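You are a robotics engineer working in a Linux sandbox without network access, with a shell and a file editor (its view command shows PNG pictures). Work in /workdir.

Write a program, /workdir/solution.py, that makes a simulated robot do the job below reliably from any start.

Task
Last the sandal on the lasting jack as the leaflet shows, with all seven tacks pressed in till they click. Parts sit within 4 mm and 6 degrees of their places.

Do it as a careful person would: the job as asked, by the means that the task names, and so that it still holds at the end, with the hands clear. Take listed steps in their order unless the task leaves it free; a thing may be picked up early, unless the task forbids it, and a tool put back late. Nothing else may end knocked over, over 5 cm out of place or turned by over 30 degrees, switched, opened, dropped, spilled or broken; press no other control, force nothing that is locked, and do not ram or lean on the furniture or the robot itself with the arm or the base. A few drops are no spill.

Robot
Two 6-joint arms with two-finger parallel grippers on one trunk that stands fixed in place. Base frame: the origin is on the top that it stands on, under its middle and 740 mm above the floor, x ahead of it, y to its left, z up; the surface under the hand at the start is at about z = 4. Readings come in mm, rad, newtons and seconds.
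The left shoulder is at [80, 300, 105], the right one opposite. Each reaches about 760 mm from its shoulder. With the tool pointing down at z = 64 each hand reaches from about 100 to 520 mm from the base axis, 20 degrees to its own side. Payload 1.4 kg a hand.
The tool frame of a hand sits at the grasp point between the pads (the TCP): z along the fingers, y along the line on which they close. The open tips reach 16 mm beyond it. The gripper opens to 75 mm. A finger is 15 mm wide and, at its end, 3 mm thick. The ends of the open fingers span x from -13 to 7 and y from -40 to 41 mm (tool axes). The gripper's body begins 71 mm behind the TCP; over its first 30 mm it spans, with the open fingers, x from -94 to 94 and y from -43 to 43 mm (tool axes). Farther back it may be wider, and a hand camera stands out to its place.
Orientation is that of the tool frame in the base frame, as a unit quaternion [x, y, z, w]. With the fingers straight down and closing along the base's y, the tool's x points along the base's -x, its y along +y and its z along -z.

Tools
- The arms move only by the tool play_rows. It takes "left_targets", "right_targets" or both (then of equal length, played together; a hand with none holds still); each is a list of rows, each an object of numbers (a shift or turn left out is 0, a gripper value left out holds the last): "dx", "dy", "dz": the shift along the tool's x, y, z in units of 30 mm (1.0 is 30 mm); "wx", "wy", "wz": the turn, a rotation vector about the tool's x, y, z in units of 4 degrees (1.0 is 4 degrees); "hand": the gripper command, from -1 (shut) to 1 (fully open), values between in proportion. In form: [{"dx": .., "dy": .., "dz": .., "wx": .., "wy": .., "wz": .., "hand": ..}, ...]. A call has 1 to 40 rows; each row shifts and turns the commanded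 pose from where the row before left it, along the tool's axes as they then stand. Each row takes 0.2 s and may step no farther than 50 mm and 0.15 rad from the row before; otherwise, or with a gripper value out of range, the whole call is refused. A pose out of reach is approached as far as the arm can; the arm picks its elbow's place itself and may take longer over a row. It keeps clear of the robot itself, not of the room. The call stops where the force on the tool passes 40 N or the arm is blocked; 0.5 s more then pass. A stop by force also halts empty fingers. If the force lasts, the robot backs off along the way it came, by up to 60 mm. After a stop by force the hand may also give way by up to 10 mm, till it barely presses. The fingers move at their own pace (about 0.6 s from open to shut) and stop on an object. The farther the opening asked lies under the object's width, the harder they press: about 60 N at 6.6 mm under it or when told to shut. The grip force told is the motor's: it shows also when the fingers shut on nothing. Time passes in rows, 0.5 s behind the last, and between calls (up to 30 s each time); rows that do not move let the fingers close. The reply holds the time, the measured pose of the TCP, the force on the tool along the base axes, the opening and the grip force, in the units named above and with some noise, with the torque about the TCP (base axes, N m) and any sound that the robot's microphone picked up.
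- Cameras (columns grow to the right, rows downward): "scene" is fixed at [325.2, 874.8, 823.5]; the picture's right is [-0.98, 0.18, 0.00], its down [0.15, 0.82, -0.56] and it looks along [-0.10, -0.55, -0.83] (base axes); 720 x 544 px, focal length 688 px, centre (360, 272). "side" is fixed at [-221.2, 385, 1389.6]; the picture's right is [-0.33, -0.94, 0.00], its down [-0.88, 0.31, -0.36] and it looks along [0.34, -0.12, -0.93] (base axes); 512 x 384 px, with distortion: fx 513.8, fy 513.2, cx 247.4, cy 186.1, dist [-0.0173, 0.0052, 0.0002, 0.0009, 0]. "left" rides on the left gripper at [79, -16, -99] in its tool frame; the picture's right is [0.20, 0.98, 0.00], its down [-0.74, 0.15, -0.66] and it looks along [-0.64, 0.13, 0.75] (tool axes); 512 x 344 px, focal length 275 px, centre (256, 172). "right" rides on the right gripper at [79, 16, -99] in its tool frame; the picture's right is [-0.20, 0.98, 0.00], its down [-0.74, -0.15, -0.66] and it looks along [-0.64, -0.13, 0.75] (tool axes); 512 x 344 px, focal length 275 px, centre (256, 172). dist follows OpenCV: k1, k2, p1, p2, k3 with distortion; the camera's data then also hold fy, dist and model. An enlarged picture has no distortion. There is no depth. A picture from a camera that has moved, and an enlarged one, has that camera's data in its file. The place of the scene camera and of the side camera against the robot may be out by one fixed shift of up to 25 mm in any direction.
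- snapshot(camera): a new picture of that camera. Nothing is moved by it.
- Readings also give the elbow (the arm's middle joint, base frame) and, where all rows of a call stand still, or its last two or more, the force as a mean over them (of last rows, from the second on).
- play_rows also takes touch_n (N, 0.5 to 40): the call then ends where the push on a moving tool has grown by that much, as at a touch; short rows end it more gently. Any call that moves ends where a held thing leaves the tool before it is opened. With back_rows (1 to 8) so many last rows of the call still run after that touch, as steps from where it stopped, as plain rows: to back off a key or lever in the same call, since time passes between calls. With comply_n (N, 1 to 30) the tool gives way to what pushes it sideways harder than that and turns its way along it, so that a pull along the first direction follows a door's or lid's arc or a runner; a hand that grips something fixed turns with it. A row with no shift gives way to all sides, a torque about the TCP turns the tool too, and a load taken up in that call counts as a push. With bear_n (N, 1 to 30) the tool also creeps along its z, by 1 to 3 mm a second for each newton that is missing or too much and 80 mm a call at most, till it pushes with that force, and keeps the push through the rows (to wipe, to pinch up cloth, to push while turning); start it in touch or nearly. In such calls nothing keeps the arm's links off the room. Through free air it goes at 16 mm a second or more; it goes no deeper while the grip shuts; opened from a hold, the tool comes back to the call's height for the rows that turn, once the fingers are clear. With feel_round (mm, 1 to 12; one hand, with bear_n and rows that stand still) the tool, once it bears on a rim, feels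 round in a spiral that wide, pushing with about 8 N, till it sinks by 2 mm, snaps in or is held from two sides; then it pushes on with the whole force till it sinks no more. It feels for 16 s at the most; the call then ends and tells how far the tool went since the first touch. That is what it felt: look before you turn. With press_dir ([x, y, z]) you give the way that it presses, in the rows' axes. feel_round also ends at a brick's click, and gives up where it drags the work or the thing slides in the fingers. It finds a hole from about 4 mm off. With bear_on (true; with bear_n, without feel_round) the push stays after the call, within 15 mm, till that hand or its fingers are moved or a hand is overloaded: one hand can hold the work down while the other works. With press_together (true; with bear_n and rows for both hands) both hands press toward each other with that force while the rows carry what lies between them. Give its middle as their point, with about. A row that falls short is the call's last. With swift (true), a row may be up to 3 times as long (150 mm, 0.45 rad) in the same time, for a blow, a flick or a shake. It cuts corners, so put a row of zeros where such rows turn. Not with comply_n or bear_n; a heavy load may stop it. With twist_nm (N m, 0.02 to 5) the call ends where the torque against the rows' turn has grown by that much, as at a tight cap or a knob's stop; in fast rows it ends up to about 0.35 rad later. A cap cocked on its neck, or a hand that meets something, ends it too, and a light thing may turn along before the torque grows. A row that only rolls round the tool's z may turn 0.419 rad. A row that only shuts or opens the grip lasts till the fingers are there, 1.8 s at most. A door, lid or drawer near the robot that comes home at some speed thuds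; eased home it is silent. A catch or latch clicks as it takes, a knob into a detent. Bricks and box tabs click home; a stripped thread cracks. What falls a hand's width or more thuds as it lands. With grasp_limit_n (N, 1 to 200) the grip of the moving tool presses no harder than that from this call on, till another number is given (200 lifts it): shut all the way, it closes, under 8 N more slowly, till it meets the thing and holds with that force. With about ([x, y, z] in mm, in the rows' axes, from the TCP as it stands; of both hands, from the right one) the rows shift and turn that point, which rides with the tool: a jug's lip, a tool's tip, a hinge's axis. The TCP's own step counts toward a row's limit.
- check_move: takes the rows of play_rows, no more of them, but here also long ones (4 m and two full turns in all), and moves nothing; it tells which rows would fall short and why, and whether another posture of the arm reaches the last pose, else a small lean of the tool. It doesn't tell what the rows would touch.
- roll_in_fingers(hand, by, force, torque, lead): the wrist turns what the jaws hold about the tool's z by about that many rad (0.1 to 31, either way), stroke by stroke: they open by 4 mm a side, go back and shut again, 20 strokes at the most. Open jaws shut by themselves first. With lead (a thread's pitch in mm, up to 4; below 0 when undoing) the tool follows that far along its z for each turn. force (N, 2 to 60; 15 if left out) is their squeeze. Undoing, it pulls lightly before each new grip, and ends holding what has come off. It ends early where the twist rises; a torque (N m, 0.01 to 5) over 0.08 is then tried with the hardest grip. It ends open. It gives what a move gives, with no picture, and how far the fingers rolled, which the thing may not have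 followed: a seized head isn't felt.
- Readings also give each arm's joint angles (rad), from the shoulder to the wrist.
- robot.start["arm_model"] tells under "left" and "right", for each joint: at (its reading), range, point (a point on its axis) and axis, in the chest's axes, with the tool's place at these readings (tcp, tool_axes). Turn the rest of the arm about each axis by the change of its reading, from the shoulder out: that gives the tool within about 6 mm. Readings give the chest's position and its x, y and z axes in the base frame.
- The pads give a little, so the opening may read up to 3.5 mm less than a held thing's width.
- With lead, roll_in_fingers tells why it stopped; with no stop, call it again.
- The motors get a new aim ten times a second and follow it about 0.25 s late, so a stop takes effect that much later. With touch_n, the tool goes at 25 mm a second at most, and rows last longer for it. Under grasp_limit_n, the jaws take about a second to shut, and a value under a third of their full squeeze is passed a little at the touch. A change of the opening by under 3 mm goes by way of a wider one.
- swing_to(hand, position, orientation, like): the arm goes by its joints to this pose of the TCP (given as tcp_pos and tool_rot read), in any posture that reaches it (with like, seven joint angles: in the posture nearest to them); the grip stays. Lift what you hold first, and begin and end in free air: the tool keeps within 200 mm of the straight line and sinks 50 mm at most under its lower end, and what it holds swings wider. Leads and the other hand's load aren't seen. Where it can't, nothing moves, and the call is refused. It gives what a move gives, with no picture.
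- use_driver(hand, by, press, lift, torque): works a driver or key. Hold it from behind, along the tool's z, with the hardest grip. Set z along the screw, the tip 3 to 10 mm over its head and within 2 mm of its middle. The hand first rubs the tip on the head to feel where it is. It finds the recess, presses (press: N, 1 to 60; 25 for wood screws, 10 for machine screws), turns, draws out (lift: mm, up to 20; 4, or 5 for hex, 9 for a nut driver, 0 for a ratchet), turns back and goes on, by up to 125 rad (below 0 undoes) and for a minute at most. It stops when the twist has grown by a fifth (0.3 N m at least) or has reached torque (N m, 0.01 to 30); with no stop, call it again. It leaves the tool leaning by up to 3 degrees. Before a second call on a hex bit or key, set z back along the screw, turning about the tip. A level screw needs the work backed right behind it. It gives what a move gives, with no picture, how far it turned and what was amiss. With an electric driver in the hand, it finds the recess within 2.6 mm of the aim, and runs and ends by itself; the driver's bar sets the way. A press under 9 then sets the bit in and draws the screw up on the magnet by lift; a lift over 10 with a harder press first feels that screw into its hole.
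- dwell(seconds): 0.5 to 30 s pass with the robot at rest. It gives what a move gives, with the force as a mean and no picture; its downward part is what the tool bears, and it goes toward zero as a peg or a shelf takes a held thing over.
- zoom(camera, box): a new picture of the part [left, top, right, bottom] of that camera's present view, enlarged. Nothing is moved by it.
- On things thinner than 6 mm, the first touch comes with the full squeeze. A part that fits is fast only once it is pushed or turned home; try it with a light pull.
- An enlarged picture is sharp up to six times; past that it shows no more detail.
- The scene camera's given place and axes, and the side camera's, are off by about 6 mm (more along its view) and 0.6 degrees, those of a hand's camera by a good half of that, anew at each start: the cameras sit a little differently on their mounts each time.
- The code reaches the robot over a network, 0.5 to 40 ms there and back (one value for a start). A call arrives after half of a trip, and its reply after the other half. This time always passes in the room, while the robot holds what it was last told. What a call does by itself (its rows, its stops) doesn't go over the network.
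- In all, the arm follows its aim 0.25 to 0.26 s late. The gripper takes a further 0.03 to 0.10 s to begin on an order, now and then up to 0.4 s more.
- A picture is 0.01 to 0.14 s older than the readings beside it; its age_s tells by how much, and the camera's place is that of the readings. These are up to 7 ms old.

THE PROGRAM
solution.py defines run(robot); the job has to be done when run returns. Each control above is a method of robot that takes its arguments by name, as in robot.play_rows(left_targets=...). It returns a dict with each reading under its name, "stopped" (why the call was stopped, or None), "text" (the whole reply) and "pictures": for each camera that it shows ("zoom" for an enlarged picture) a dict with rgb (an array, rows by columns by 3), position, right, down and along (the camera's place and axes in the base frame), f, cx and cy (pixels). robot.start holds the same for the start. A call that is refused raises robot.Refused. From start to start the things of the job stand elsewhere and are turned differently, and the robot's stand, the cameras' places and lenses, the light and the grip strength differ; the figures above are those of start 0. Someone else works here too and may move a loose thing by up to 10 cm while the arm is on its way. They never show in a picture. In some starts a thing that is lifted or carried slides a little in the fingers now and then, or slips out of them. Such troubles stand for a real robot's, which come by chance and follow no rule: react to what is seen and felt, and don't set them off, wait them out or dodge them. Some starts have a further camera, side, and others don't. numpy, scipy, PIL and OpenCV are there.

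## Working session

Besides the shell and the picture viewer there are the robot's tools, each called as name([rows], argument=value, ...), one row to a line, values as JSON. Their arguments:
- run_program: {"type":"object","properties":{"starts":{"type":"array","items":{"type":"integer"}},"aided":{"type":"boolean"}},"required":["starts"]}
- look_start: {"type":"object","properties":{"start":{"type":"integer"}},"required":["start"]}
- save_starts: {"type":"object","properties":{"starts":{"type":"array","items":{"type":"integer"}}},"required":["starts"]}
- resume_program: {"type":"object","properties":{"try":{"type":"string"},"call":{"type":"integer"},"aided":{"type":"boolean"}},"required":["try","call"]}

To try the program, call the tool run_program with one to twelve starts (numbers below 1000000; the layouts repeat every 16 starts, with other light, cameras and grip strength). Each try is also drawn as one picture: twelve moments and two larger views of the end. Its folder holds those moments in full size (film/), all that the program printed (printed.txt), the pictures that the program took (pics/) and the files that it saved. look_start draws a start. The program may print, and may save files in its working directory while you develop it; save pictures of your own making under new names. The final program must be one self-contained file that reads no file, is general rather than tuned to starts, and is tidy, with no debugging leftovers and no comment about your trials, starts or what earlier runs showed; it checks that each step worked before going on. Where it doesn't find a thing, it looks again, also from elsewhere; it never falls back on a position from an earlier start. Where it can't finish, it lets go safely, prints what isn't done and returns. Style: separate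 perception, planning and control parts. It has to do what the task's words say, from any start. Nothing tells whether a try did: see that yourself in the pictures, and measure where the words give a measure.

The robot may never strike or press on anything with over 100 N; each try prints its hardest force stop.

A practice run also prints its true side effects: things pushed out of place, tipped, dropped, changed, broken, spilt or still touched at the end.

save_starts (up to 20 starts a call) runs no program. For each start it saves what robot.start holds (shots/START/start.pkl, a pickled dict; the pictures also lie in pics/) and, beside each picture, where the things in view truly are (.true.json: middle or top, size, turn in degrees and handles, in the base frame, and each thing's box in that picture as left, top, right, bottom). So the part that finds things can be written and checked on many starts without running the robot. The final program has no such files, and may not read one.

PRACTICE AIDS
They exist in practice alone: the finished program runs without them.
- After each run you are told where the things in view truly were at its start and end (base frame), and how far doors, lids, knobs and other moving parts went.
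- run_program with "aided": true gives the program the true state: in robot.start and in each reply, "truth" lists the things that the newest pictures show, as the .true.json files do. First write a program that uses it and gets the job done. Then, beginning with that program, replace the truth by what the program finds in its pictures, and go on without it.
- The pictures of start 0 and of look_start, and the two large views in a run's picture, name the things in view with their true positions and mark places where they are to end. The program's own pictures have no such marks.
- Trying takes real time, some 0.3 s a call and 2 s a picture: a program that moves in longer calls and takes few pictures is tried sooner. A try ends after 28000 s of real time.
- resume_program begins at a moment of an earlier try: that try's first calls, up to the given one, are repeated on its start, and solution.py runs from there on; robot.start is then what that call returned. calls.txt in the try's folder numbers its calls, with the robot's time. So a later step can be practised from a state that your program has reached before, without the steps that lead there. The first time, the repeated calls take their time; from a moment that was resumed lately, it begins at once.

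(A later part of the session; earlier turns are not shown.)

```bash
cd /workdir && cmp solution.py solution_final_v3.py && ls -d runs/062* && for d in runs/062*; do echo $d; ls $d/pics | grep -v json | tail -6 | tr '\n' ' '; echo; done
```

```text
runs/062_start152
runs/062_start153
runs/062_start154
runs/062_start155
runs/062_start156
runs/062_start157
runs/062_start158
runs/062_start57
runs/062_start152
761_zoom.png 762_zoom.png 770_zoom.png 771_zoom.png 774_zoom.png 776_zoom.png 
runs/062_start153
788_zoom.png 800_zoom.png 801_zoom.png 804_zoom.png 810_zoom.png 812_zoom.png 
runs/062_start154
977_zoom.png 985_zoom.png 986_zoom.png 989_zoom.png 991_zoom.png 998_zoom.png 
runs/062_start155
760_zoom.png 761_zoom.png 771_zoom.png 772_zoom.png 776_zoom.png 778_zoom.png 
runs/062_start156
815_zoom.png 816_zoom.png 827_zoom.png 828_zoom.png 831_zoom.png 833_zoom.png 
runs/062_start157
851_zoom.png 852_zoom.png 862_zoom.png 863_zoom.png 866_zoom.png 868_zoom.png 
runs/062_start158
895_zoom.png 899_zoom.png 908_zoom.png 910_zoom.png 912_zoom.png 914_zoom.png 
runs/062_start57
706_zoom.png 707_zoom.png 717_zoom.png 718_zoom.png 721_zoom.png 723_zoom.png 
```

```bash
cd /workdir && cat > sheet_last.py <<'E'
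import sys,glob,os,cv2,numpy as np
pat=sys.argv[1]; out=sys.argv[2]; k=int(sys.argv[3]) if len(sys.argv)>3 else 1
tiles=[]
for d in sorted(glob.glob('runs/'+pat)):
    fs=sorted([f for f in glob.glob(d+'/pics/*.png')],key=lambda f:int(os.path.basename(f).split('_')[0]))
    im=cv2.imread(fs[-k]); 
    s=480/max(im.shape[:2]); im=cv2.resize(im,None,fx=s,fy=s,interpolation=cv2.INTER_AREA)
    t=np.zeros((400,480,3),np.uint8); im=im[:400]; t[:im.shape[0],:im.shape[1]]=im
    cv2.putText(t,d[5:],(5,20),0,0.6,(0,255,255),2); tiles.append(t)
while len(tiles)%4: tiles.append(tiles[0]*0)
cv2.imwrite(out,np.vstack([np.hstack(tiles[i:i+4]) for i in range(0,len(tiles),4)]))
E
python sheet_last.py '062*' /tmp/s1.png 1; ls runs/062_start57 runs/062_start57/film
```

```text
runs/062_start57:
calls.txt
film
film.png
pics
printed.txt
solution.py

runs/062_start57/film:
00_0s.png
01_23s.png
02_92s.png
03_154s.png
04_208s.png
05_262s.png
06_371s.png
07_462s.png
08_571s.png
09_713s.png
10_983s.png
11_1144s.png
```

View /tmp/s1.png

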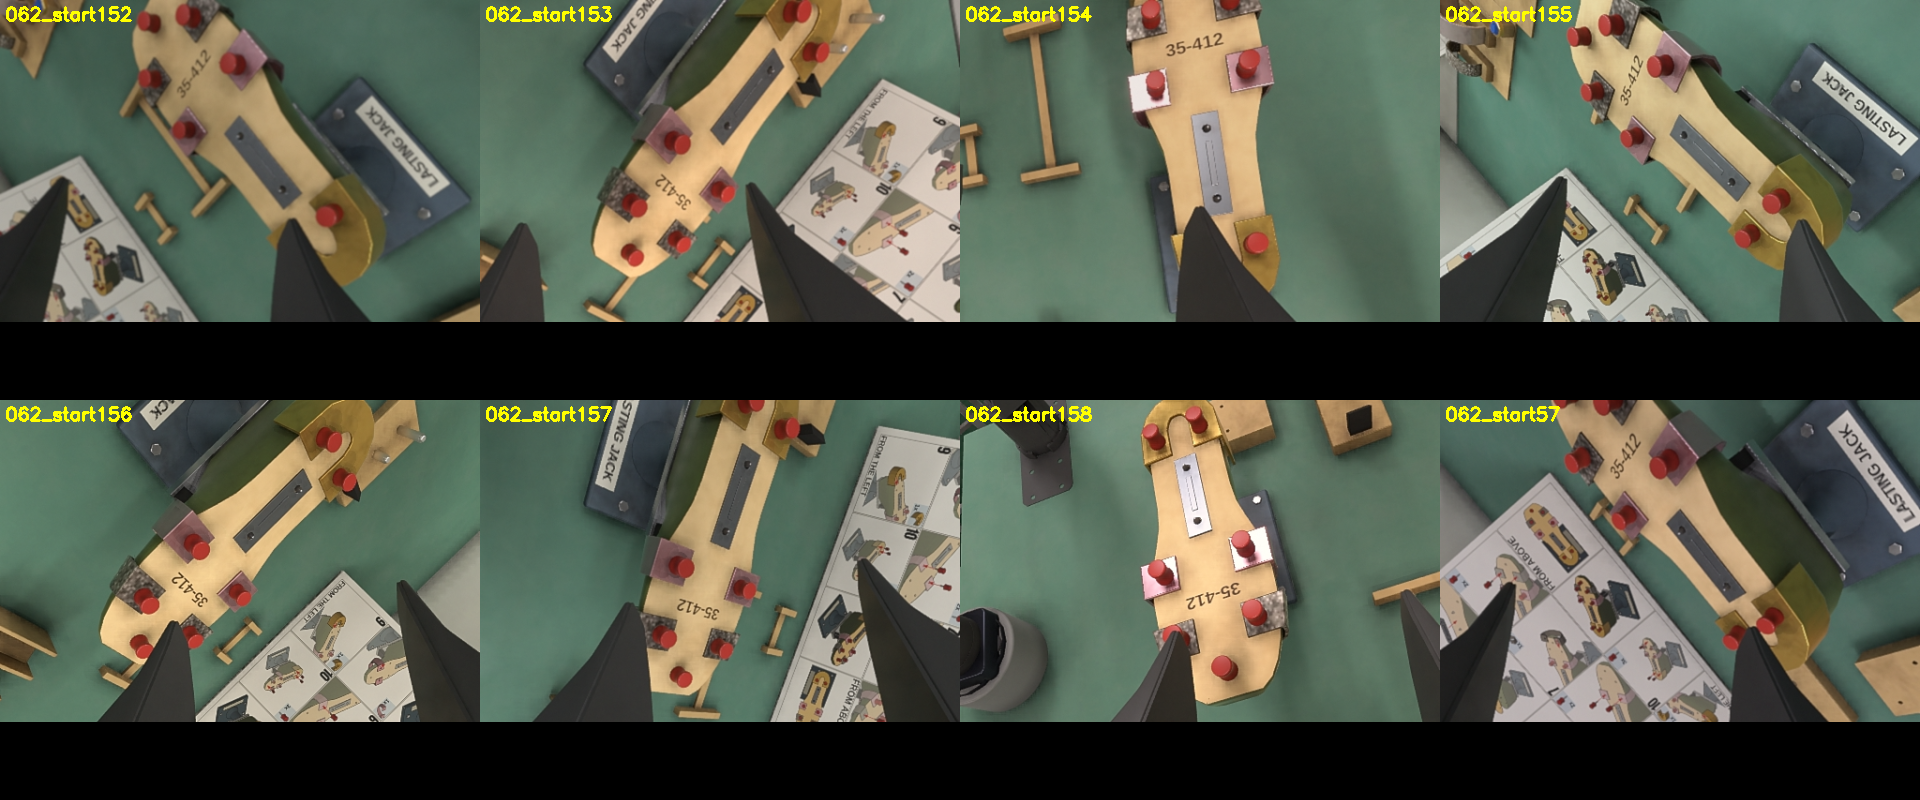

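```bash
cd /workdir && python - <<'E'
import cv2,numpy as np
a=cv2.imread('runs/062_start152/pics/776_zoom.png'); b=cv2.imread('runs/062_start57/pics/723_zoom.png')
print(a.shape)
s=a.shape[1]/480
def crop(im,x,y):
    x=int(x*s);y=int(y*s);r=int(60*s)
    c=im[max(0,y-r):y+r,max(0,x-r):x+r]
    return cv2.resize(c,(600,600),interpolation=cv2.INTER_CUBIC)
cv2.imwrite('/tmp/s2.png',np.hstack([crop(a,263,163),crop(b,268,157)]))
E
grep -ci click runs/062_start57/calls.txt; head -c 600 runs/062_start57/calls.txt; cat runs/062_start57/printed.txt
```

```text
(344, 512, 3)
0
1 1.9 s play_rows
2 3.4 s play_rows
3 5.6 s play_rows
4 7.7 s play_rows
5 7.7 s snapshot
6 10.7 s play_rows
7 10.8 s snapshot
8 12.6 s play_rows
9 12.6 s snapshot
10 14.8 s play_rows
11 14.9 s snapshot
12 17.1 s play_rows
13 17.1 s snapshot
14 23.0 s play_rows
15 23.0 s snapshot
16 25.1 s play_rows
17 25.1 s snapshot
18 27.4 s play_rows
19 27.4 s snapshot
20 33.9 s play_rows
21 37.6 s play_rows
22 37.6 s snapshot
23 40.1 s play_rows
24 40.1 s snapshot
25 43.1 s play_rows
26 43.2 s snapshot
27 45.2 s play_rows
28 45.3 s snapshot
29 48.1 s play_rows
30 48.2 s snapshot
31 53.6 s play_rows
32 53.6
```

View /tmp/s2.png

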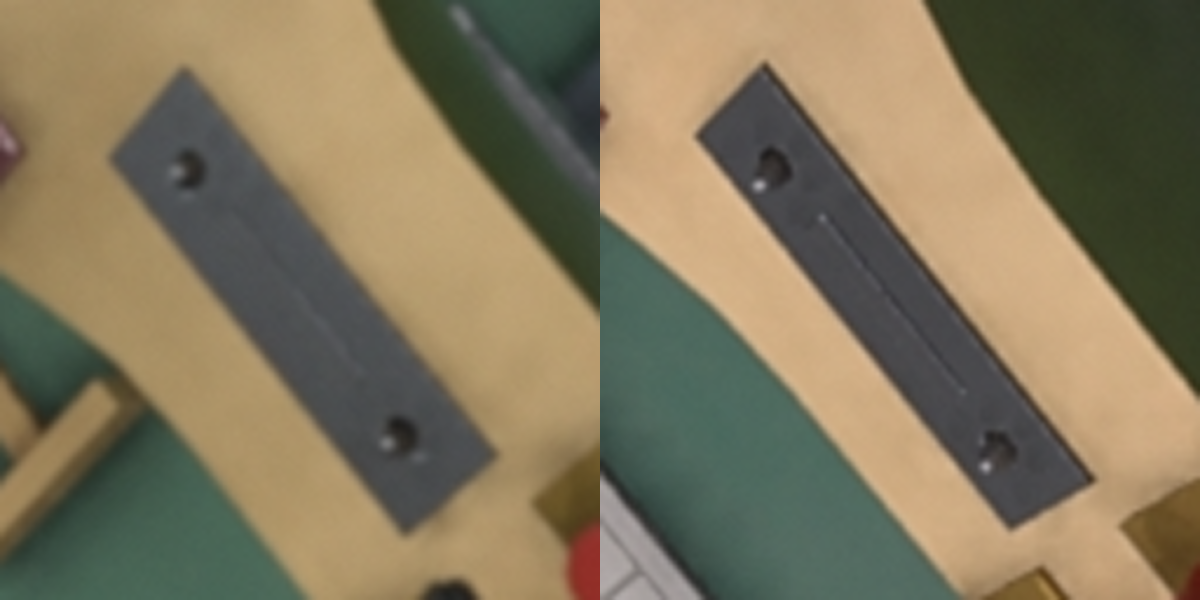

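run_program(starts=[144,145,146,147,148,149,150,151])

```text
start 144: the program ran to its end; ended at 651 s after 459 calls; force stops 0; side effects: jack tack2 is still touched; picture: runs/063_start144/film.png
truly, at the start (base frame, mm): flat-soled last middle [423.0, 427.0, 56.0], turned -90.0 degrees; punched insole middle [409.0, 143.0, 15.0], turned -91.0 degrees; short shank middle [487.0, 153.0, 1.0], turned 178.0 degrees; pink vamp strap middle [187.0, 234.0, 16.0], turned -170.0 degrees; glitter toe band middle [216.0, 133.0, 16.0], turned 78.0 degrees; gold heel piece middle [266.0, 633.0, 14.0], turned 97.0 degrees; lasting tack middle [245.0, 572.0, 6.0], turned 172.0 degrees; lasting tack middle [361.0, 388.0, 6.0], turned -168.0 degrees; lasting tack middle [136.0, 432.0, 6.0], turned 115.0 degrees; lasting tack middle [161.0, 206.0, 6.0], turned -71.0 degrees; lasting tack middle [59.0, 505.0, 6.0], turned -9.0 degrees; lasting tack middle [508.0, 376.0, 6.0], turned 19.0 degrees; lasting tack middle [198.0, 614.0, 6.0], turned 56.0 degrees; left slotted sole middle [311.0, -265.0, 33.0], turned 0.0 degrees; padded heel pin middle [498.0, -246.0, 33.0], turned 0.0 degrees; pegged heel middle [495.0, -318.0, 26.0], turned 0.0 degrees
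truly, at the end (base frame, mm): flat-soled last middle [277.0, 272.0, 103.0], turned -90.0 degrees; punched insole middle [277.0, 271.0, 137.0], turned -90.0 degrees; short shank middle [276.0, 298.0, 140.0], turned -90.0 degrees; pink vamp strap middle [277.0, 244.0, 115.0], turned -91.0 degrees; glitter toe band middle [141.0, 86.0, 16.0], turned 0.0 degrees; gold heel piece middle [266.0, 633.0, 14.0], turned 97.0 degrees; lasting tack middle [245.0, 572.0, 6.0], turned 172.0 degrees; lasting tack middle [237.0, 244.0, 152.0], turned 36.0 degrees; lasting tack middle [160.0, 206.0, 6.0], turned -71.0 degrees; lasting tack middle [59.0, 505.0, 6.0], turned -9.0 degrees; lasting tack middle [508.0, 376.0, 6.0], turned 19.0 degrees; lasting tack middle [198.0, 614.0, 6.0], turned 56.0 degrees; pegged heel middle [495.0, -542.0, 26.0], turned 0.0 degrees; heel tip middle [495.0, -390.0, 13.0], turned 0.0 degrees; sandal leaflet middle [642.0, -430.0, 133.0], turned -90.0 degrees; pegged heel middle [495.0, -318.0, 26.0], turned 0.0 degrees
Setback: the left arm was stopped: stopped in row 1 (left hand): the held thing left the tool; the commanded pose is now the measured one.
Setback: the shank is not held as it should be.
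Setback: the right arm may not go so near the robot.
Setback: 'x' must be finite, check for nan or inf values.
Setback: 'x' must be finite, check for nan or inf values.
Setback: the left arm has fallen short.
Setback: the left arm may not go so near the robot.
Setback: the left arm may not go so near the robot.
Setback: the left arm may not go so near the robot.
Setback: the left arm may not go so near the robot.
Setback: the left arm may not go so near the robot.
Setback: the left arm may not go so near the robot.
Setback: the left arm may not go so near the robot.
Setback: the left arm may not go so near the robot.
Setback: the left arm may not go so near the robot.
Setback: the left arm may not go so near the robot.
Setback: the left arm may not go so near the robot.
Stopped, as the left arm may not go so near the robot. Not in place: the tack at (140, -27) mm, the tack at (140, 27) mm, the toe band, the tack at (185, -24) mm, the tack at (185, 24) mm, the heel piece, the tack at (34, -16) mm, the tack at (34, 16) mm, the tack at (210, 0) mm.

start 145: the program ran to its end; ended at 1248 s after 786 calls; force stops 0; side effects: none; picture: runs/063_start145/film.png
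truly, at the start (base frame, mm): flat-soled last middle [373.0, 177.0, 56.0], turned -90.0 degrees; punched insole middle [367.0, -91.0, 15.0], turned -92.0 degrees; short shank middle [256.0, -132.0, 1.0], turned -35.0 degrees; pink vamp strap middle [276.0, -283.0, 20.0], turned -86.0 degrees; glitter toe band middle [283.0, 25.0, 21.0], turned -164.0 degrees; gold heel piece middle [149.0, 357.0, 14.0], turned -177.0 degrees; lasting tack middle [454.0, 202.0, 6.0], turned 164.0 degrees; lasting tack middle [129.0, 75.0, 6.0], turned 5.0 degrees; lasting tack middle [289.0, 177.0, 6.0], turned 165.0 degrees; lasting tack middle [220.0, 314.0, 6.0], turned 106.0 degrees; lasting tack middle [449.0, 153.0, 6.0], turned 43.0 degrees; lasting tack middle [91.0, 81.0, 6.0], turned -156.0 degrees; lasting tack middle [174.0, -73.0, 6.0], turned -165.0 degrees; jewel stud middle [388.0, -344.0, 22.0], turned 0.0 degrees; tall silver strap middle [420.0, -412.0, 34.0], turned 0.0 degrees; low glitter strap middle [474.0, -412.0, 25.0], turned 0.0 degrees
truly, at the end (base frame, mm): flat-soled last middle [229.0, 22.0, 103.0], turned -89.0 degrees; punched insole middle [229.0, 22.0, 137.0], turned -89.0 degrees; short shank middle [228.0, 49.0, 140.0], turned -89.0 degrees; pink vamp strap middle [230.0, -6.0, 114.0], turned -89.0 degrees; glitter toe band middle [230.0, -51.0, 122.0], turned -89.0 degrees; gold heel piece middle [229.0, 113.0, 126.0], turned -93.0 degrees; lasting tack middle [256.0, -4.0, 139.0], turned -16.0 degrees; lasting tack middle [254.0, -50.0, 139.0], turned 173.0 degrees; lasting tack middle [212.0, 101.0, 140.0], turned 5.0 degrees; lasting tack middle [206.0, -50.0, 139.0], turned 54.0 degrees; lasting tack middle [230.0, -76.0, 137.0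], turned 167.0 degrees; lasting tack middle [244.0, 101.0, 140.0], turned 45.0 degrees; lasting tack middle [202.0, -5.0, 139.0], turned 21.0 degrees; padded heel pin middle [448.0, -496.0, 33.0], turned 0.0 degrees; pegged heel middle [445.0, -568.0, 26.0], turned 0.0 degrees; left slotted sole middle [261.0, -515.0, 33.0], turned 0.0 degrees
Setback: the toe band is not where it was.
Setback: the toe band is not where it was.
Setback: no hand can slide the toe band home.
Setback: no hand can get at the toe band.
Setback: no hand can slide the toe band home.
Setback: no hand can get at the toe band.

start 146: the program ran to its end; ended at 1365 s after 919 calls; force stops 0; side effects: none; picture: runs/063_start146/film.png
truly, at the start (base frame, mm): flat-soled last middle [423.0, 127.0, 56.0], turned -90.0 degrees; punched insole middle [413.0, -143.0, 15.0], turned -90.0 degrees; short shank middle [499.0, -163.0, 1.0], turned -156.0 degrees; pink vamp strap middle [367.0, 88.0, 17.0], turned 22.0 degrees; glitter toe band middle [125.0, -108.0, 16.0], turned 66.0 degrees; gold heel piece middle [145.0, 32.0, 14.0], turned -105.0 degrees; lasting tack middle [346.0, -87.0, 6.0], turned 18.0 degrees; lasting tack middle [210.0, -99.0, 6.0], turned 26.0 degrees; lasting tack middle [181.0, 302.0, 6.0], turned -167.0 degrees; lasting tack middle [510.0, 169.0, 6.0], turned -107.0 degrees; lasting tack middle [518.0, -29.0, 6.0], turned 117.0 degrees; lasting tack middle [189.0, 106.0, 6.0], turned 90.0 degrees; lasting tack middle [332.0, 315.0, 6.0], turned -172.0 degrees; jewel stud middle [438.0, -394.0, 22.0], turned 0.0 degrees; bent shank middle [258.0, -372.0, 35.0], turned 0.0 degrees; tall silver strap middle [470.0, -462.0, 34.0], turned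 0.0 degrees
truly, at the end (base frame, mm): flat-soled last middle [278.0, -28.0, 103.0], turned -90.0 degrees; punched insole middle [278.0, -28.0, 137.0], turned -89.0 degrees; short shank middle [277.0, -1.0, 140.0], turned -89.0 degrees; pink vamp strap middle [279.0, -55.0, 114.0], turned -89.0 degrees; glitter toe band middle [278.0, -101.0, 122.0], turned -90.0 degrees; gold heel piece middle [277.0, 64.0, 126.0], turned -89.0 degrees; lasting tack middle [254.0, -100.0, 139.0], turned -178.0 degrees; lasting tack middle [278.0, -126.0, 137.0], turned 141.0 degrees; lasting tack middle [305.0, -55.0, 139.0], turned -5.0 degrees; lasting tack middle [262.0, 51.0, 140.0], turned 86.0 degrees; lasting tack middle [294.0, 51.0, 140.0], turned -12.0 degrees; lasting tack middle [302.0, -100.0, 139.0], turned 98.0 degrees; lasting tack middle [251.0, -55.0, 140.0], turned 50.0 degrees; tall silver strap middle [470.0, -462.0, 34.0], turned 0.0 degrees; padded heel pin middle [498.0, -546.0, 33.0], turned 0.0 degrees; jewel stud middle [438.0, -394.0, 22.0], turned 0.0 degrees
Setback: the tack is not where it was.
Setback: the insole does not go on.
Setback: the vamp strap is not held as it should be.

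start 147: the program ran to its end; ended at 1189 s after 804 calls; force stops 0; side effects: none; picture: runs/063_start147/film.png
truly, at the start (base frame, mm): flat-soled last middle [511.0, 134.0, 29.0], turned -100.0 degrees; punched insole middle [413.0, -143.0, 15.0], turned -90.0 degrees; short shank middle [439.0, -190.0, 18.0], turned -177.0 degrees; pink vamp strap middle [169.0, -192.0, 12.0], turned 23.0 degrees; glitter toe band middle [341.0, -93.0, 16.0], turned -10.0 degrees; gold heel piece middle [356.0, 270.0, 14.0], turned -70.0 degrees; lasting tack middle [364.0, 32.0, 6.0], turned -87.0 degrees; lasting tack middle [102.0, 148.0, 6.0], turned -72.0 degrees; lasting tack middle [94.0, -86.0, 6.0], turned 79.0 degrees; lasting tack middle [164.0, 216.0, 6.0], turned -109.0 degrees; lasting tack middle [147.0, 112.0, 6.0], turned -97.0 degrees; lasting tack middle [284.0, -82.0, 6.0], turned 96.0 degrees; lasting tack middle [136.0, 15.0, 6.0], turned -73.0 degrees; jewel stud middle [438.0, -394.0, 22.0], turned 0.0 degrees; bent shank middle [258.0, -372.0, 35.0], turned 0.0 degrees; tall silver strap middle [470.0, -462.0, 34.0], turned 0.0 degrees
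truly, at the end (base frame, mm): flat-soled last middle [278.0, -28.0, 103.0], turned -90.0 degrees; punched insole middle [278.0, -28.0, 137.0], turned -90.0 degrees; short shank middle [278.0, -1.0, 140.0], turned 90.0 degrees; pink vamp strap middle [279.0, -55.0, 114.0], turned -89.0 degrees; glitter toe band middle [278.0, -101.0, 122.0], turned -90.0 degrees; gold heel piece middle [278.0, 62.0, 126.0], turned -89.0 degrees; lasting tack middle [262.0, 51.0, 140.0], turned -13.0 degrees; lasting tack middle [255.0, -100.0, 139.0], turned 47.0 degrees; lasting tack middle [306.0, -55.0, 139.0], turned 35.0 degrees; lasting tack middle [279.0, -126.0, 138.0], turned -171.0 degrees; lasting tack middle [252.0, -55.0, 139.0], turned 4.0 degrees; lasting tack middle [303.0, -100.0, 139.0], turned -8.0 degrees; lasting tack middle [294.0, 51.0, 140.0], turned 8.0 degrees; tall silver strap middle [470.0, -462.0, 34.0], turned 0.0 degrees; padded heel pin middle [498.0, -546.0, 33.0], turned 0.0 degrees; left footbed middle [311.0, -454.0, 33.0], turned 0.0 degrees

start 148: the program ran to its end; ended at 1336 s after 852 calls; force stops 0; side effects: none; picture: runs/063_start148/film.png
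truly, at the start (base frame, mm): flat-soled last middle [423.0, 227.0, 56.0], turned -90.0 degrees; punched insole middle [413.0, -43.0, 15.0], turned -90.0 degrees; short shank middle [477.0, -169.0, 1.0], turned 68.0 degrees; pink vamp strap middle [376.0, 207.0, 12.0], turned 168.0 degrees; glitter toe band middle [171.0, -52.0, 16.0], turned 126.0 degrees; gold heel piece middle [146.0, 153.0, 14.0], turned -95.0 degrees; lasting tack middle [247.0, 16.0, 6.0], turned 0.0 degrees; lasting tack middle [236.0, 89.0, 16.0], turned 97.0 degrees; lasting tack middle [330.0, 82.0, 6.0], turned 168.0 degrees; lasting tack middle [213.0, 412.0, 6.0], turned -24.0 degrees; lasting tack middle [344.0, 11.0, 6.0], turned -160.0 degrees; lasting tack middle [282.0, -8.0, 6.0], turned -23.0 degrees; lasting tack middle [180.0, 54.0, 6.0], turned 60.0 degrees; jewel stud middle [438.0, -294.0, 22.0], turned 0.0 degrees; tall silver strap middle [470.0, -362.0, 34.0], turned 0.0 degrees; left footbed middle [311.0, -354.0, 33.0], turned 0.0 degrees
truly, at the end (base frame, mm): flat-soled last middle [278.0, 72.0, 103.0], turned -90.0 degrees; punched insole middle [278.0, 72.0, 137.0], turned -90.0 degrees; short shank middle [277.0, 99.0, 140.0], turned 91.0 degrees; pink vamp strap middle [278.0, 45.0, 114.0], turned -90.0 degrees; glitter toe band middle [277.0, 0.0, 122.0], turned -90.0 degrees; gold heel piece middle [277.0, 163.0, 126.0], turned -90.0 degrees; lasting tack middle [305.0, 45.0, 140.0], turned -167.0 degrees; lasting tack middle [254.0, 0.0, 139.0], turned 50.0 degrees; lasting tack middle [251.0, 45.0, 139.0], turned 5.0 degrees; lasting tack middle [262.0, 151.0, 140.0], turned 85.0 degrees; lasting tack middle [278.0, -26.0, 137.0], turned -144.0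 degrees; lasting tack middle [302.0, 0.0, 139.0], turned -176.0 degrees; lasting tack middle [294.0, 151.0, 140.0], turned 32.0 degrees; padded heel pin middle [498.0, -446.0, 33.0], turned 0.0 degrees; pegged heel middle [495.0, -518.0, 26.0], turned 0.0 degrees; tall silver strap middle [470.0, -362.0, 34.0], turned 0.0 degrees
Setback: the left arm has fallen short.

start 149: the program ran to its end; ended at 1685 s after 1037 calls; force stops 0; side effects: none; picture: runs/063_start149/film.png
truly, at the start (base frame, mm): flat-soled last middle [343.0, -10.0, 27.0], turned -147.0 degrees; punched insole middle [420.0, -148.0, 15.0], turned -93.0 degrees; short shank middle [142.0, 38.0, 1.0], turned -40.0 degrees; pink vamp strap middle [90.0, -177.0, 31.0], turned -44.0 degrees; glitter toe band middle [161.0, -131.0, 16.0], turned 170.0 degrees; gold heel piece middle [65.0, 136.0, 14.0], turned 92.0 degrees; lasting tack middle [483.0, 277.0, 6.0], turned 125.0 degrees; lasting tack middle [350.0, 220.0, 6.0], turned 27.0 degrees; lasting tack middle [311.0, 299.0, 6.0], turned -120.0 degrees; lasting tack middle [456.0, 4.0, 6.0], turned -24.0 degrees; lasting tack middle [385.0, 211.0, 6.0], turned -19.0 degrees; lasting tack middle [248.0, -94.0, 6.0], turned 112.0 degrees; lasting tack middle [176.0, 97.0, 6.0], turned 109.0 degrees; jewel stud middle [438.0, -394.0, 22.0], turned 0.0 degrees; bent shank middle [258.0, -372.0, 35.0], turned 0.0 degrees; tall silver strap middle [470.0, -462.0, 34.0], turned 0.0 degrees
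truly, at the end (base frame, mm): flat-soled last middle [278.0, -28.0, 103.0], turned -90.0 degrees; punched insole middle [278.0, -28.0, 137.0], turned -90.0 degrees; short shank middle [278.0, -1.0, 140.0], turned -90.0 degrees; pink vamp strap middle [278.0, -55.0, 114.0], turned -90.0 degrees; glitter toe band middle [277.0, -101.0, 122.0], turned -90.0 degrees; gold heel piece middle [279.0, 63.0, 126.0], turned -91.0 degrees; lasting tack middle [251.0, -55.0, 139.0], turned 41.0 degrees; lasting tack middle [294.0, 51.0, 140.0], turned 30.0 degrees; lasting tack middle [305.0, -55.0, 139.0], turned -23.0 degrees; lasting tack middle [277.0, -126.0, 137.0], turned 78.0 degrees; lasting tack middle [254.0, -100.0, 139.0], turned 10.0 degrees; lasting tack middle [262.0, 51.0, 140.0], turned 83.0 degrees; lasting tack middle [302.0, -100.0, 139.0], turned -5.0 degrees; tall silver strap middle [470.0, -462.0, 34.0], turned 0.0 degrees; padded heel pin middle [498.0, -546.0, 33.0], turned 0.0 degrees; low glitter strap middle [524.0, -462.0, 25.0], turned 0.0 degrees
Setback: the last is not held as it should be.
Setback: the right arm was stopped: stopped in row 7 (right hand): the held thing left the tool; the commanded pose is now the measured one.
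A thud was heard while the right arm moved.
Setback: the vamp strap is not where it was.
Setback: the tack is not where it was.
Setback: no hand can get at the heel piece.
Setback: the tack is not held as it should be.

start 150: the program ran to its end; ended at 1444 s after 910 calls; force stops 0; side effects: none; picture: runs/063_start150/film.png
truly, at the start (base frame, mm): flat-soled last middle [423.0, 127.0, 56.0], turned -90.0 degrees; punched insole middle [413.0, -143.0, 15.0], turned -90.0 degrees; short shank middle [333.0, -18.0, 1.0], turned -94.0 degrees; pink vamp strap middle [292.0, -116.0, 14.0], turned 157.0 degrees; glitter toe band middle [247.0, -94.0, 16.0], turned -119.0 degrees; gold heel piece middle [126.0, 201.0, 14.0], turned -40.0 degrees; lasting tack middle [491.0, 29.0, 6.0], turned -154.0 degrees; lasting tack middle [175.0, 60.0, 6.0], turned -174.0 degrees; lasting tack middle [86.0, -80.0, 6.0], turned -27.0 degrees; lasting tack middle [348.0, 113.0, 6.0], turned 103.0 degrees; lasting tack middle [265.0, 315.0, 6.0], turned 150.0 degrees; lasting tack middle [464.0, 275.0, 6.0], turned 139.0 degrees; lasting tack middle [117.0, 114.0, 6.0], turned -50.0 degrees; jewel stud middle [438.0, -394.0, 22.0], turned 0.0 degrees; bent shank middle [258.0, -372.0, 35.0], turned 0.0 degrees; tall silver strap middle [470.0, -462.0, 34.0], turned 0.0 degrees
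truly, at the end (base frame, mm): flat-soled last middle [277.0, -28.0, 103.0], turned -91.0 degrees; punched insole middle [277.0, -28.0, 137.0], turned -91.0 degrees; short shank middle [277.0, -1.0, 140.0], turned -91.0 degrees; pink vamp strap middle [277.0, -55.0, 114.0], turned -90.0 degrees; glitter toe band middle [277.0, -100.0, 122.0], turned -92.0 degrees; gold heel piece middle [278.0, 63.0, 126.0], turned -91.0 degrees; lasting tack middle [262.0, 51.0, 140.0], turned 84.0 degrees; lasting tack middle [304.0, -55.0, 141.0], turned 164.0 degrees; lasting tack middle [301.0, -100.0, 139.0], turned 95.0 degrees; lasting tack middle [276.0, -126.0, 137.0], turned 147.0 degrees; lasting tack middle [250.0, -55.0, 139.0], turned -3.0 degrees; lasting tack middle [253.0, -100.0, 140.0], turned 45.0 degrees; lasting tack middle [294.0, 51.0, 140.0], turned -7.0 degrees; tall silver strap middle [470.0, -462.0, 34.0], turned 0.0 degrees; padded heel pin middle [498.0, -546.0, 33.0], turned 0.0 degrees; left footbed middle [311.0, -454.0, 33.0], turned 0.0 degrees
Setback: the tack is not where it was.
Setback: no hold on the vamp strap suits its place.
Setback: the right arm finds no free route.
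Setback: the right arm finds no free route.
Setback: the toe band is not where it was.
Setback: the tack is not where it was.

start 151: the program ran to its end; ended at 933 s after 500 calls; force stops 0; side effects: none; picture: runs/063_start151/film.png
truly, at the start (base frame, mm): flat-soled last middle [458.0, -125.0, 28.0], turned -108.0 degrees; punched insole middle [402.0, -144.0, 15.0], turned -89.0 degrees; short shank middle [428.0, -124.0, 16.0], turned 180.0 degrees; pink vamp strap middle [351.0, -193.0, 18.0], turned 1.0 degrees; glitter toe band middle [226.0, -153.0, 16.0], turned -159.0 degrees; gold heel piece middle [172.0, 26.0, 14.0], turned 8.0 degrees; lasting tack middle [185.0, -72.0, 6.0], turned -68.0 degrees; lasting tack middle [177.0, -148.0, 6.0], turned 22.0 degrees; lasting tack middle [78.0, 112.0, 6.0], turned 24.0 degrees; lasting tack middle [450.0, 103.0, 6.0], turned 68.0 degrees; lasting tack middle [138.0, 264.0, 6.0], turned -89.0 degrees; lasting tack middle [410.0, 246.0, 6.0], turned -102.0 degrees; lasting tack middle [379.0, 53.0, 6.0], turned 88.0 degrees; jewel stud middle [438.0, -394.0, 22.0], turned 0.0 degrees; bent shank middle [258.0, -372.0, 35.0], turned 0.0 degrees; tall silver strap middle [470.0, -462.0, 34.0], turned 0.0 degrees
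truly, at the end (base frame, mm): flat-soled last middle [278.0, -28.0, 103.0], turned -90.0 degrees; punched insole middle [73.0, -109.0, 1.0], turned 99.0 degrees; short shank middle [418.0, -124.0, 6.0], turned -172.0 degrees; pink vamp strap middle [467.0, 22.0, 12.0], turned -122.0 degrees; glitter toe band middle [237.0, -155.0, 16.0], turned -179.0 degrees; gold heel piece middle [493.0, -252.0, 14.0], turned -42.0 degrees; lasting tack middle [154.0, 95.0, 6.0], turned -152.0 degrees; lasting tack middle [144.0, -205.0, 6.0], turned -136.0 degrees; lasting tack middle [78.0, 112.0, 6.0], turned 24.0 degrees; lasting tack middle [450.0, 103.0, 6.0], turned 68.0 degrees; lasting tack middle [138.0, 264.0, 6.0], turned -89.0 degrees; lasting tack middle [410.0, 246.0, 6.0], turned -102.0 degrees; lasting tack middle [379.0, 53.0, 6.0], turned 88.0 degrees; tall silver strap middle [470.0, -462.0, 34.0], turned 0.0 degrees; padded heel pin middle [498.0, -546.0, 33.0], turned 0.0 degrees; left footbed middle [311.0, -454.0, 33.0], turned 0.0 degrees
Setback: the heel piece is not held as it should be.
Setback: the insole is not held as it should be.
Setback: the insole is not held as it should be.
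Setback: the insole is not held as it should be.
Setback: the right arm was stopped: stopped in row 35 (right hand): the held thing left the tool; the commanded pose is now the measured one.
Setback: no hand can get at the insole.
Setback: the insole is not held as it should be.
Setback: the insole is not held as it should be.
Setback: the left arm was stopped: stopped in row 12 (left hand): the held thing left the tool; the commanded pose is now the measured one.
A thud was heard while the left arm moved.
Setback: the tack is not where it was.
Setback: the tack is not where it was.
Setback: the insole is not where it was.
Setback: no hand can get at the insole.
Stopped, as no hand can get at the insole. Not in place: the insole, the shank, the vamp strap, the tack at (140, -27) mm, the tack at (140, 27) mm, the toe band, the tack at (185, -24) mm, the tack at (185, 24) mm, the heel piece, the tack at (34, -16) mm, the tack at (34, 16) mm, the tack at (210, 0) mm.
```

```bash
cd /workdir && wc -l src/*.py && grep -n "KDTree\|may not go so near\|has fallen short\|is not held as it should\|no hand can get at" src/*.py; tail -n 130 runs/063_start144/calls.txt | awk '{printf "%s:%s:%s ", $1,$2,substr($4,1,5)}'; echo; ls runs/063_start144/pics | grep -v json | tail -40 | tr '\n' ' '; echo; ls runs/063_start151/pics | grep -v json | tr '\n' ' '
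```

```text
   189 src/a_geom.py
    96 src/b0_mesh.py
   147 src/b1_parts.py
   162 src/b2_grasps.py
   277 src/c1_calib.py
   203 src/c2_fit.py
   318 src/c3_search.py
   204 src/d1_room.py
   809 src/d2_transfer.py
   328 src/e_arm.py
   149 src/f_look.py
   246 src/g_hands.py
   511 src/h_job.py
  3639 total
src/a_geom.py:20:from scipy.spatial import ConvexHull, cKDTree
src/c3_search.py:314:    lack = np.maximum(1 - shown / (1.2 if hunting else 2.5), 0) * (cKDTree(explained[:, :2]).query(points[..., :2])[0] > 5)
src/d1_room.py:37:        self.tree, self.floor = cKDTree(self.points, balanced_tree=False, compact_nodes=False), floor
src/d2_transfer.py:39:        away, nearest = cKDTree(under).query(points, distance_upper_bound=4)
src/d2_transfer.py:429:    tall, low = (cKDTree(hard.points[(heights > least) & (heights < 200), :2]).query(ends)[0] for least in (45, 0))
src/d2_transfer.py:536:    tree = cKDTree(points[points[:, 2] < 150][::2, :2], balanced_tree=False)
src/d2_transfer.py:771:        away = cKDTree(focus).query(apply(T, outline.points))[0]
src/e_arm.py:140:                raise Barred(f"the {self.name} arm has fallen short")
src/e_arm.py:191:                raise Trouble(f"the {self.name} arm may not go so near the robot")
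src/g_hands.py:114:        raise Trouble(f"no hand can get at the {thing.part.name}")
src/g_hands.py:151:        raise Trouble(f"the {thing.part.name} is not held as it should be")
src/g_hands.py:210:            raise Trouble(f"the {thing.part.name} is not held as it should be")
src/h_job.py:76:            raise Trouble(f"the {part.name} is not held as it should be")
src/h_job.py:276:                raise Trouble(f"the {thing.part.name} is not held as it should be")
330:568.2:zoom 331:568.2:zoom 332:568.5:check 333:570.0:play_ 334:570.1:check 335:571.2:play_ 336:571.2:check 337:572.3:play_ 338:572.3:check 339:573.5:play_ 340:573.5:check 341:574.6:play_ 342:574.6:check 343:575.7:play_ 344:575.8:check 345:576.9:play_ 346:576.9:check 347:578.0:play_ 348:578.0:zoom 349:578.0:zoom 350:578.4:check 351:579.1:play_ 352:579.1:check 353:579.8:play_ 354:579.8:check 355:580.5:play_ 356:580.5:check 357:581.3:play_ 358:581.3:check 359:582.0:play_ 360:582.0:check 361:582.7:play_ 362:582.7:check 363:583.4:play_ 364:583.5:check 365:584.2:play_ 366:584.2:check 367:585.5:play_ 368:585.5:check 369:586.3:play_ 370:586.4:check 371:587.1:play_ 372:587.1:check 373:587.8:play_ 374:588.8:play_ 375:589.5:play_ 376:590.2:play_ 377:590.2:check 378:591.5:play_ 379:591.5:check 380:592.3:play_ 381:592.9:zoom 382:592.9:zoom 383:593.1:check 384:594.5:play_ 385:594.5:check 386:595.8:play_ 387:595.8:check 388:597.1:play_ 389:597.2:check 390:598.5:play_ 391:598.5:check 392:599.8:play_ 393:599.8:check 394:601.1:play_ 395:601.2:check 396:602.5:play_ 397:602.5:check 398:603.8:play_ 399:603.8:zoom 400:603.9:zoom 401:604.2:check 402:605.7:play_ 403:605.7:check 404:607.3:play_ 405:607.3:check 406:608.8:play_ 407:608.8:check 408:610.3:play_ 409:610.4:check 410:611.9:play_ 411:611.9:check 412:613.4:play_ 413:613.4:check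 414:615.0:play_ 415:615.0:check 416:616.5:play_ 417:616.5:zoom 418:616.5:zoom 419:616.8:check 420:618.5:play_ 421:618.5:check 422:620.2:play_ 423:620.2:check 424:622.0:play_ 425:622.0:check 426:623.7:play_ 427:623.7:check 428:625.4:play_ 429:625.4:check 430:627.1:play_ 431:627.2:check 432:628.9:play_ 433:628.9:check 434:630.6:play_ 435:630.6:check 436:633.1:play_ 437:633.2:check 438:634.9:play_ 439:634.9:check 440:636.6:play_ 441:636.6:check 442:638.4:play_ 443:641.1:play_ 444:644.8:play_ 445:645.8:play_ 446:645.8:check 447:645.8:check 448:645.8:check 449:645.8:check 450:645.9:check 451:645.9:check 452:645.9:check 453:645.9:check 454:646.0:check 455:646.0:check 456:646.0:check 457:646.0:check 458:646.8:play_ 459:651.4:play_ 
273_zoom.png 276_zoom.png 284_zoom.png 294_zoom.png 297_zoom.png 299_zoom.png 303_zoom.png 306_zoom.png 307_zoom.png 311_zoom.png 312_zoom.png 315_zoom.png 316_zoom.png 320_zoom.png 321_zoom.png 324_zoom.png 326_zoom.png 332_zoom.png 333_zoom.png 339_zoom.png 340_zoom.png 344_zoom.png 345_zoom.png 348_zoom.png 350_zoom.png 356_zoom.png 360_zoom.png 361_zoom.png 364_zoom.png 365_zoom.png 368_zoom.png 369_zoom.png 386_zoom.png 387_zoom.png 420_zoom.png 421_zoom.png 438_zoom.png 439_zoom.png 456_zoom.png 457_zoom.png 
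000_left.png 000_right.png 000_scene.png 000_side.png 006_left.png 009_left.png 011_left.png 013_left.png 016_left.png 019_left.png 021_left.png 023_left.png 027_right.png 030_right.png 032_right.png 035_right.png 037_right.png 040_right.png 042_right.png 044_right.png 049_left.png 054_right.png 059_zoom.png 061_zoom.png 068_zoom.png 075_zoom.png 077_zoom.png 081_zoom.png 083_zoom.png 092_zoom.png 095_right.png 097_zoom.png 099_zoom.png 111_zoom.png 114_zoom.png 117_zoom.png 118_zoom.png 122_zoom.png 123_zoom.png 126_zoom.png 127_zoom.png 129_zoom.png 130_zoom.png 137_zoom.png 140_zoom.png 141_zoom.png 143_zoom.png 144_zoom.png 146_zoom.png 147_zoom.png 154_zoom.png 155_left.png 159_zoom.png 161_zoom.png 168_zoom.png 178_zoom.png 181_zoom.png 183_zoom.png 192_zoom.png 194_zoom.png 197_zoom.png 199_zoom.png 202_right.png 205_right.png 207_right.png 218_zoom.png 221_zoom.png 223_zoom.png 225_zoom.png 227_zoom.png 229_right.png 238_zoom.png 240_zoom.png 242_zoom.png 244_zoom.png 247_right.png 249_right.png 255_right.png 260_zoom.png 262_zoom.png 264_right.png 267_left.png 269_left.png 271_left.png 274_left.png 276_left.png 278_left.png 281_right.png 284_zoom.png 288_zoom.png 296_zoom.png 308_zoom.png 310_zoom.png 312_zoom.png 320_zoom.png 322_zoom.png 324_zoom.png 328_zoom.png 332_zoom.png 335_zoom.png 345_left.png 355_zoom.png 357_zoom.png 359_zoom.png 361_zoom.png 364_zoom.png 367_zoom.png 382_left.png 390_zoom.png 392_zoom.png 394_zoom.png 396_zoom.png 401_zoom.png 404_zoom.png 416_left.png 420_zoom.png 422_zoom.png 424_left.png 426_left.png 428_left.png 432_right.png 435_left.png 437_left.png 439_left.png 441_left.png 444_zoom.png 447_zoom.png 450_zoom.png 452_zoom.png 454_zoom.png 457_left.png 460_right.png 463_left.png 465_left.png 469_left.png 471_left.png 474_right.png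 476_right.png 480_zoom.png 482_zoom.png 485_zoom.png 487_zoom.png 489_zoom.png 491_left.png 493_left.png 495_left.png 497_left.png 499_left.png 502_left.png 505_left.png 512_zoom.png 515_zoom.png 523_zoom.png 530_zoom.png 534_zoom.png 536_zoom.png 538_zoom.png 540_zoom.png 543_zoom.png 545_zoom.png 547_zoom.png 
```

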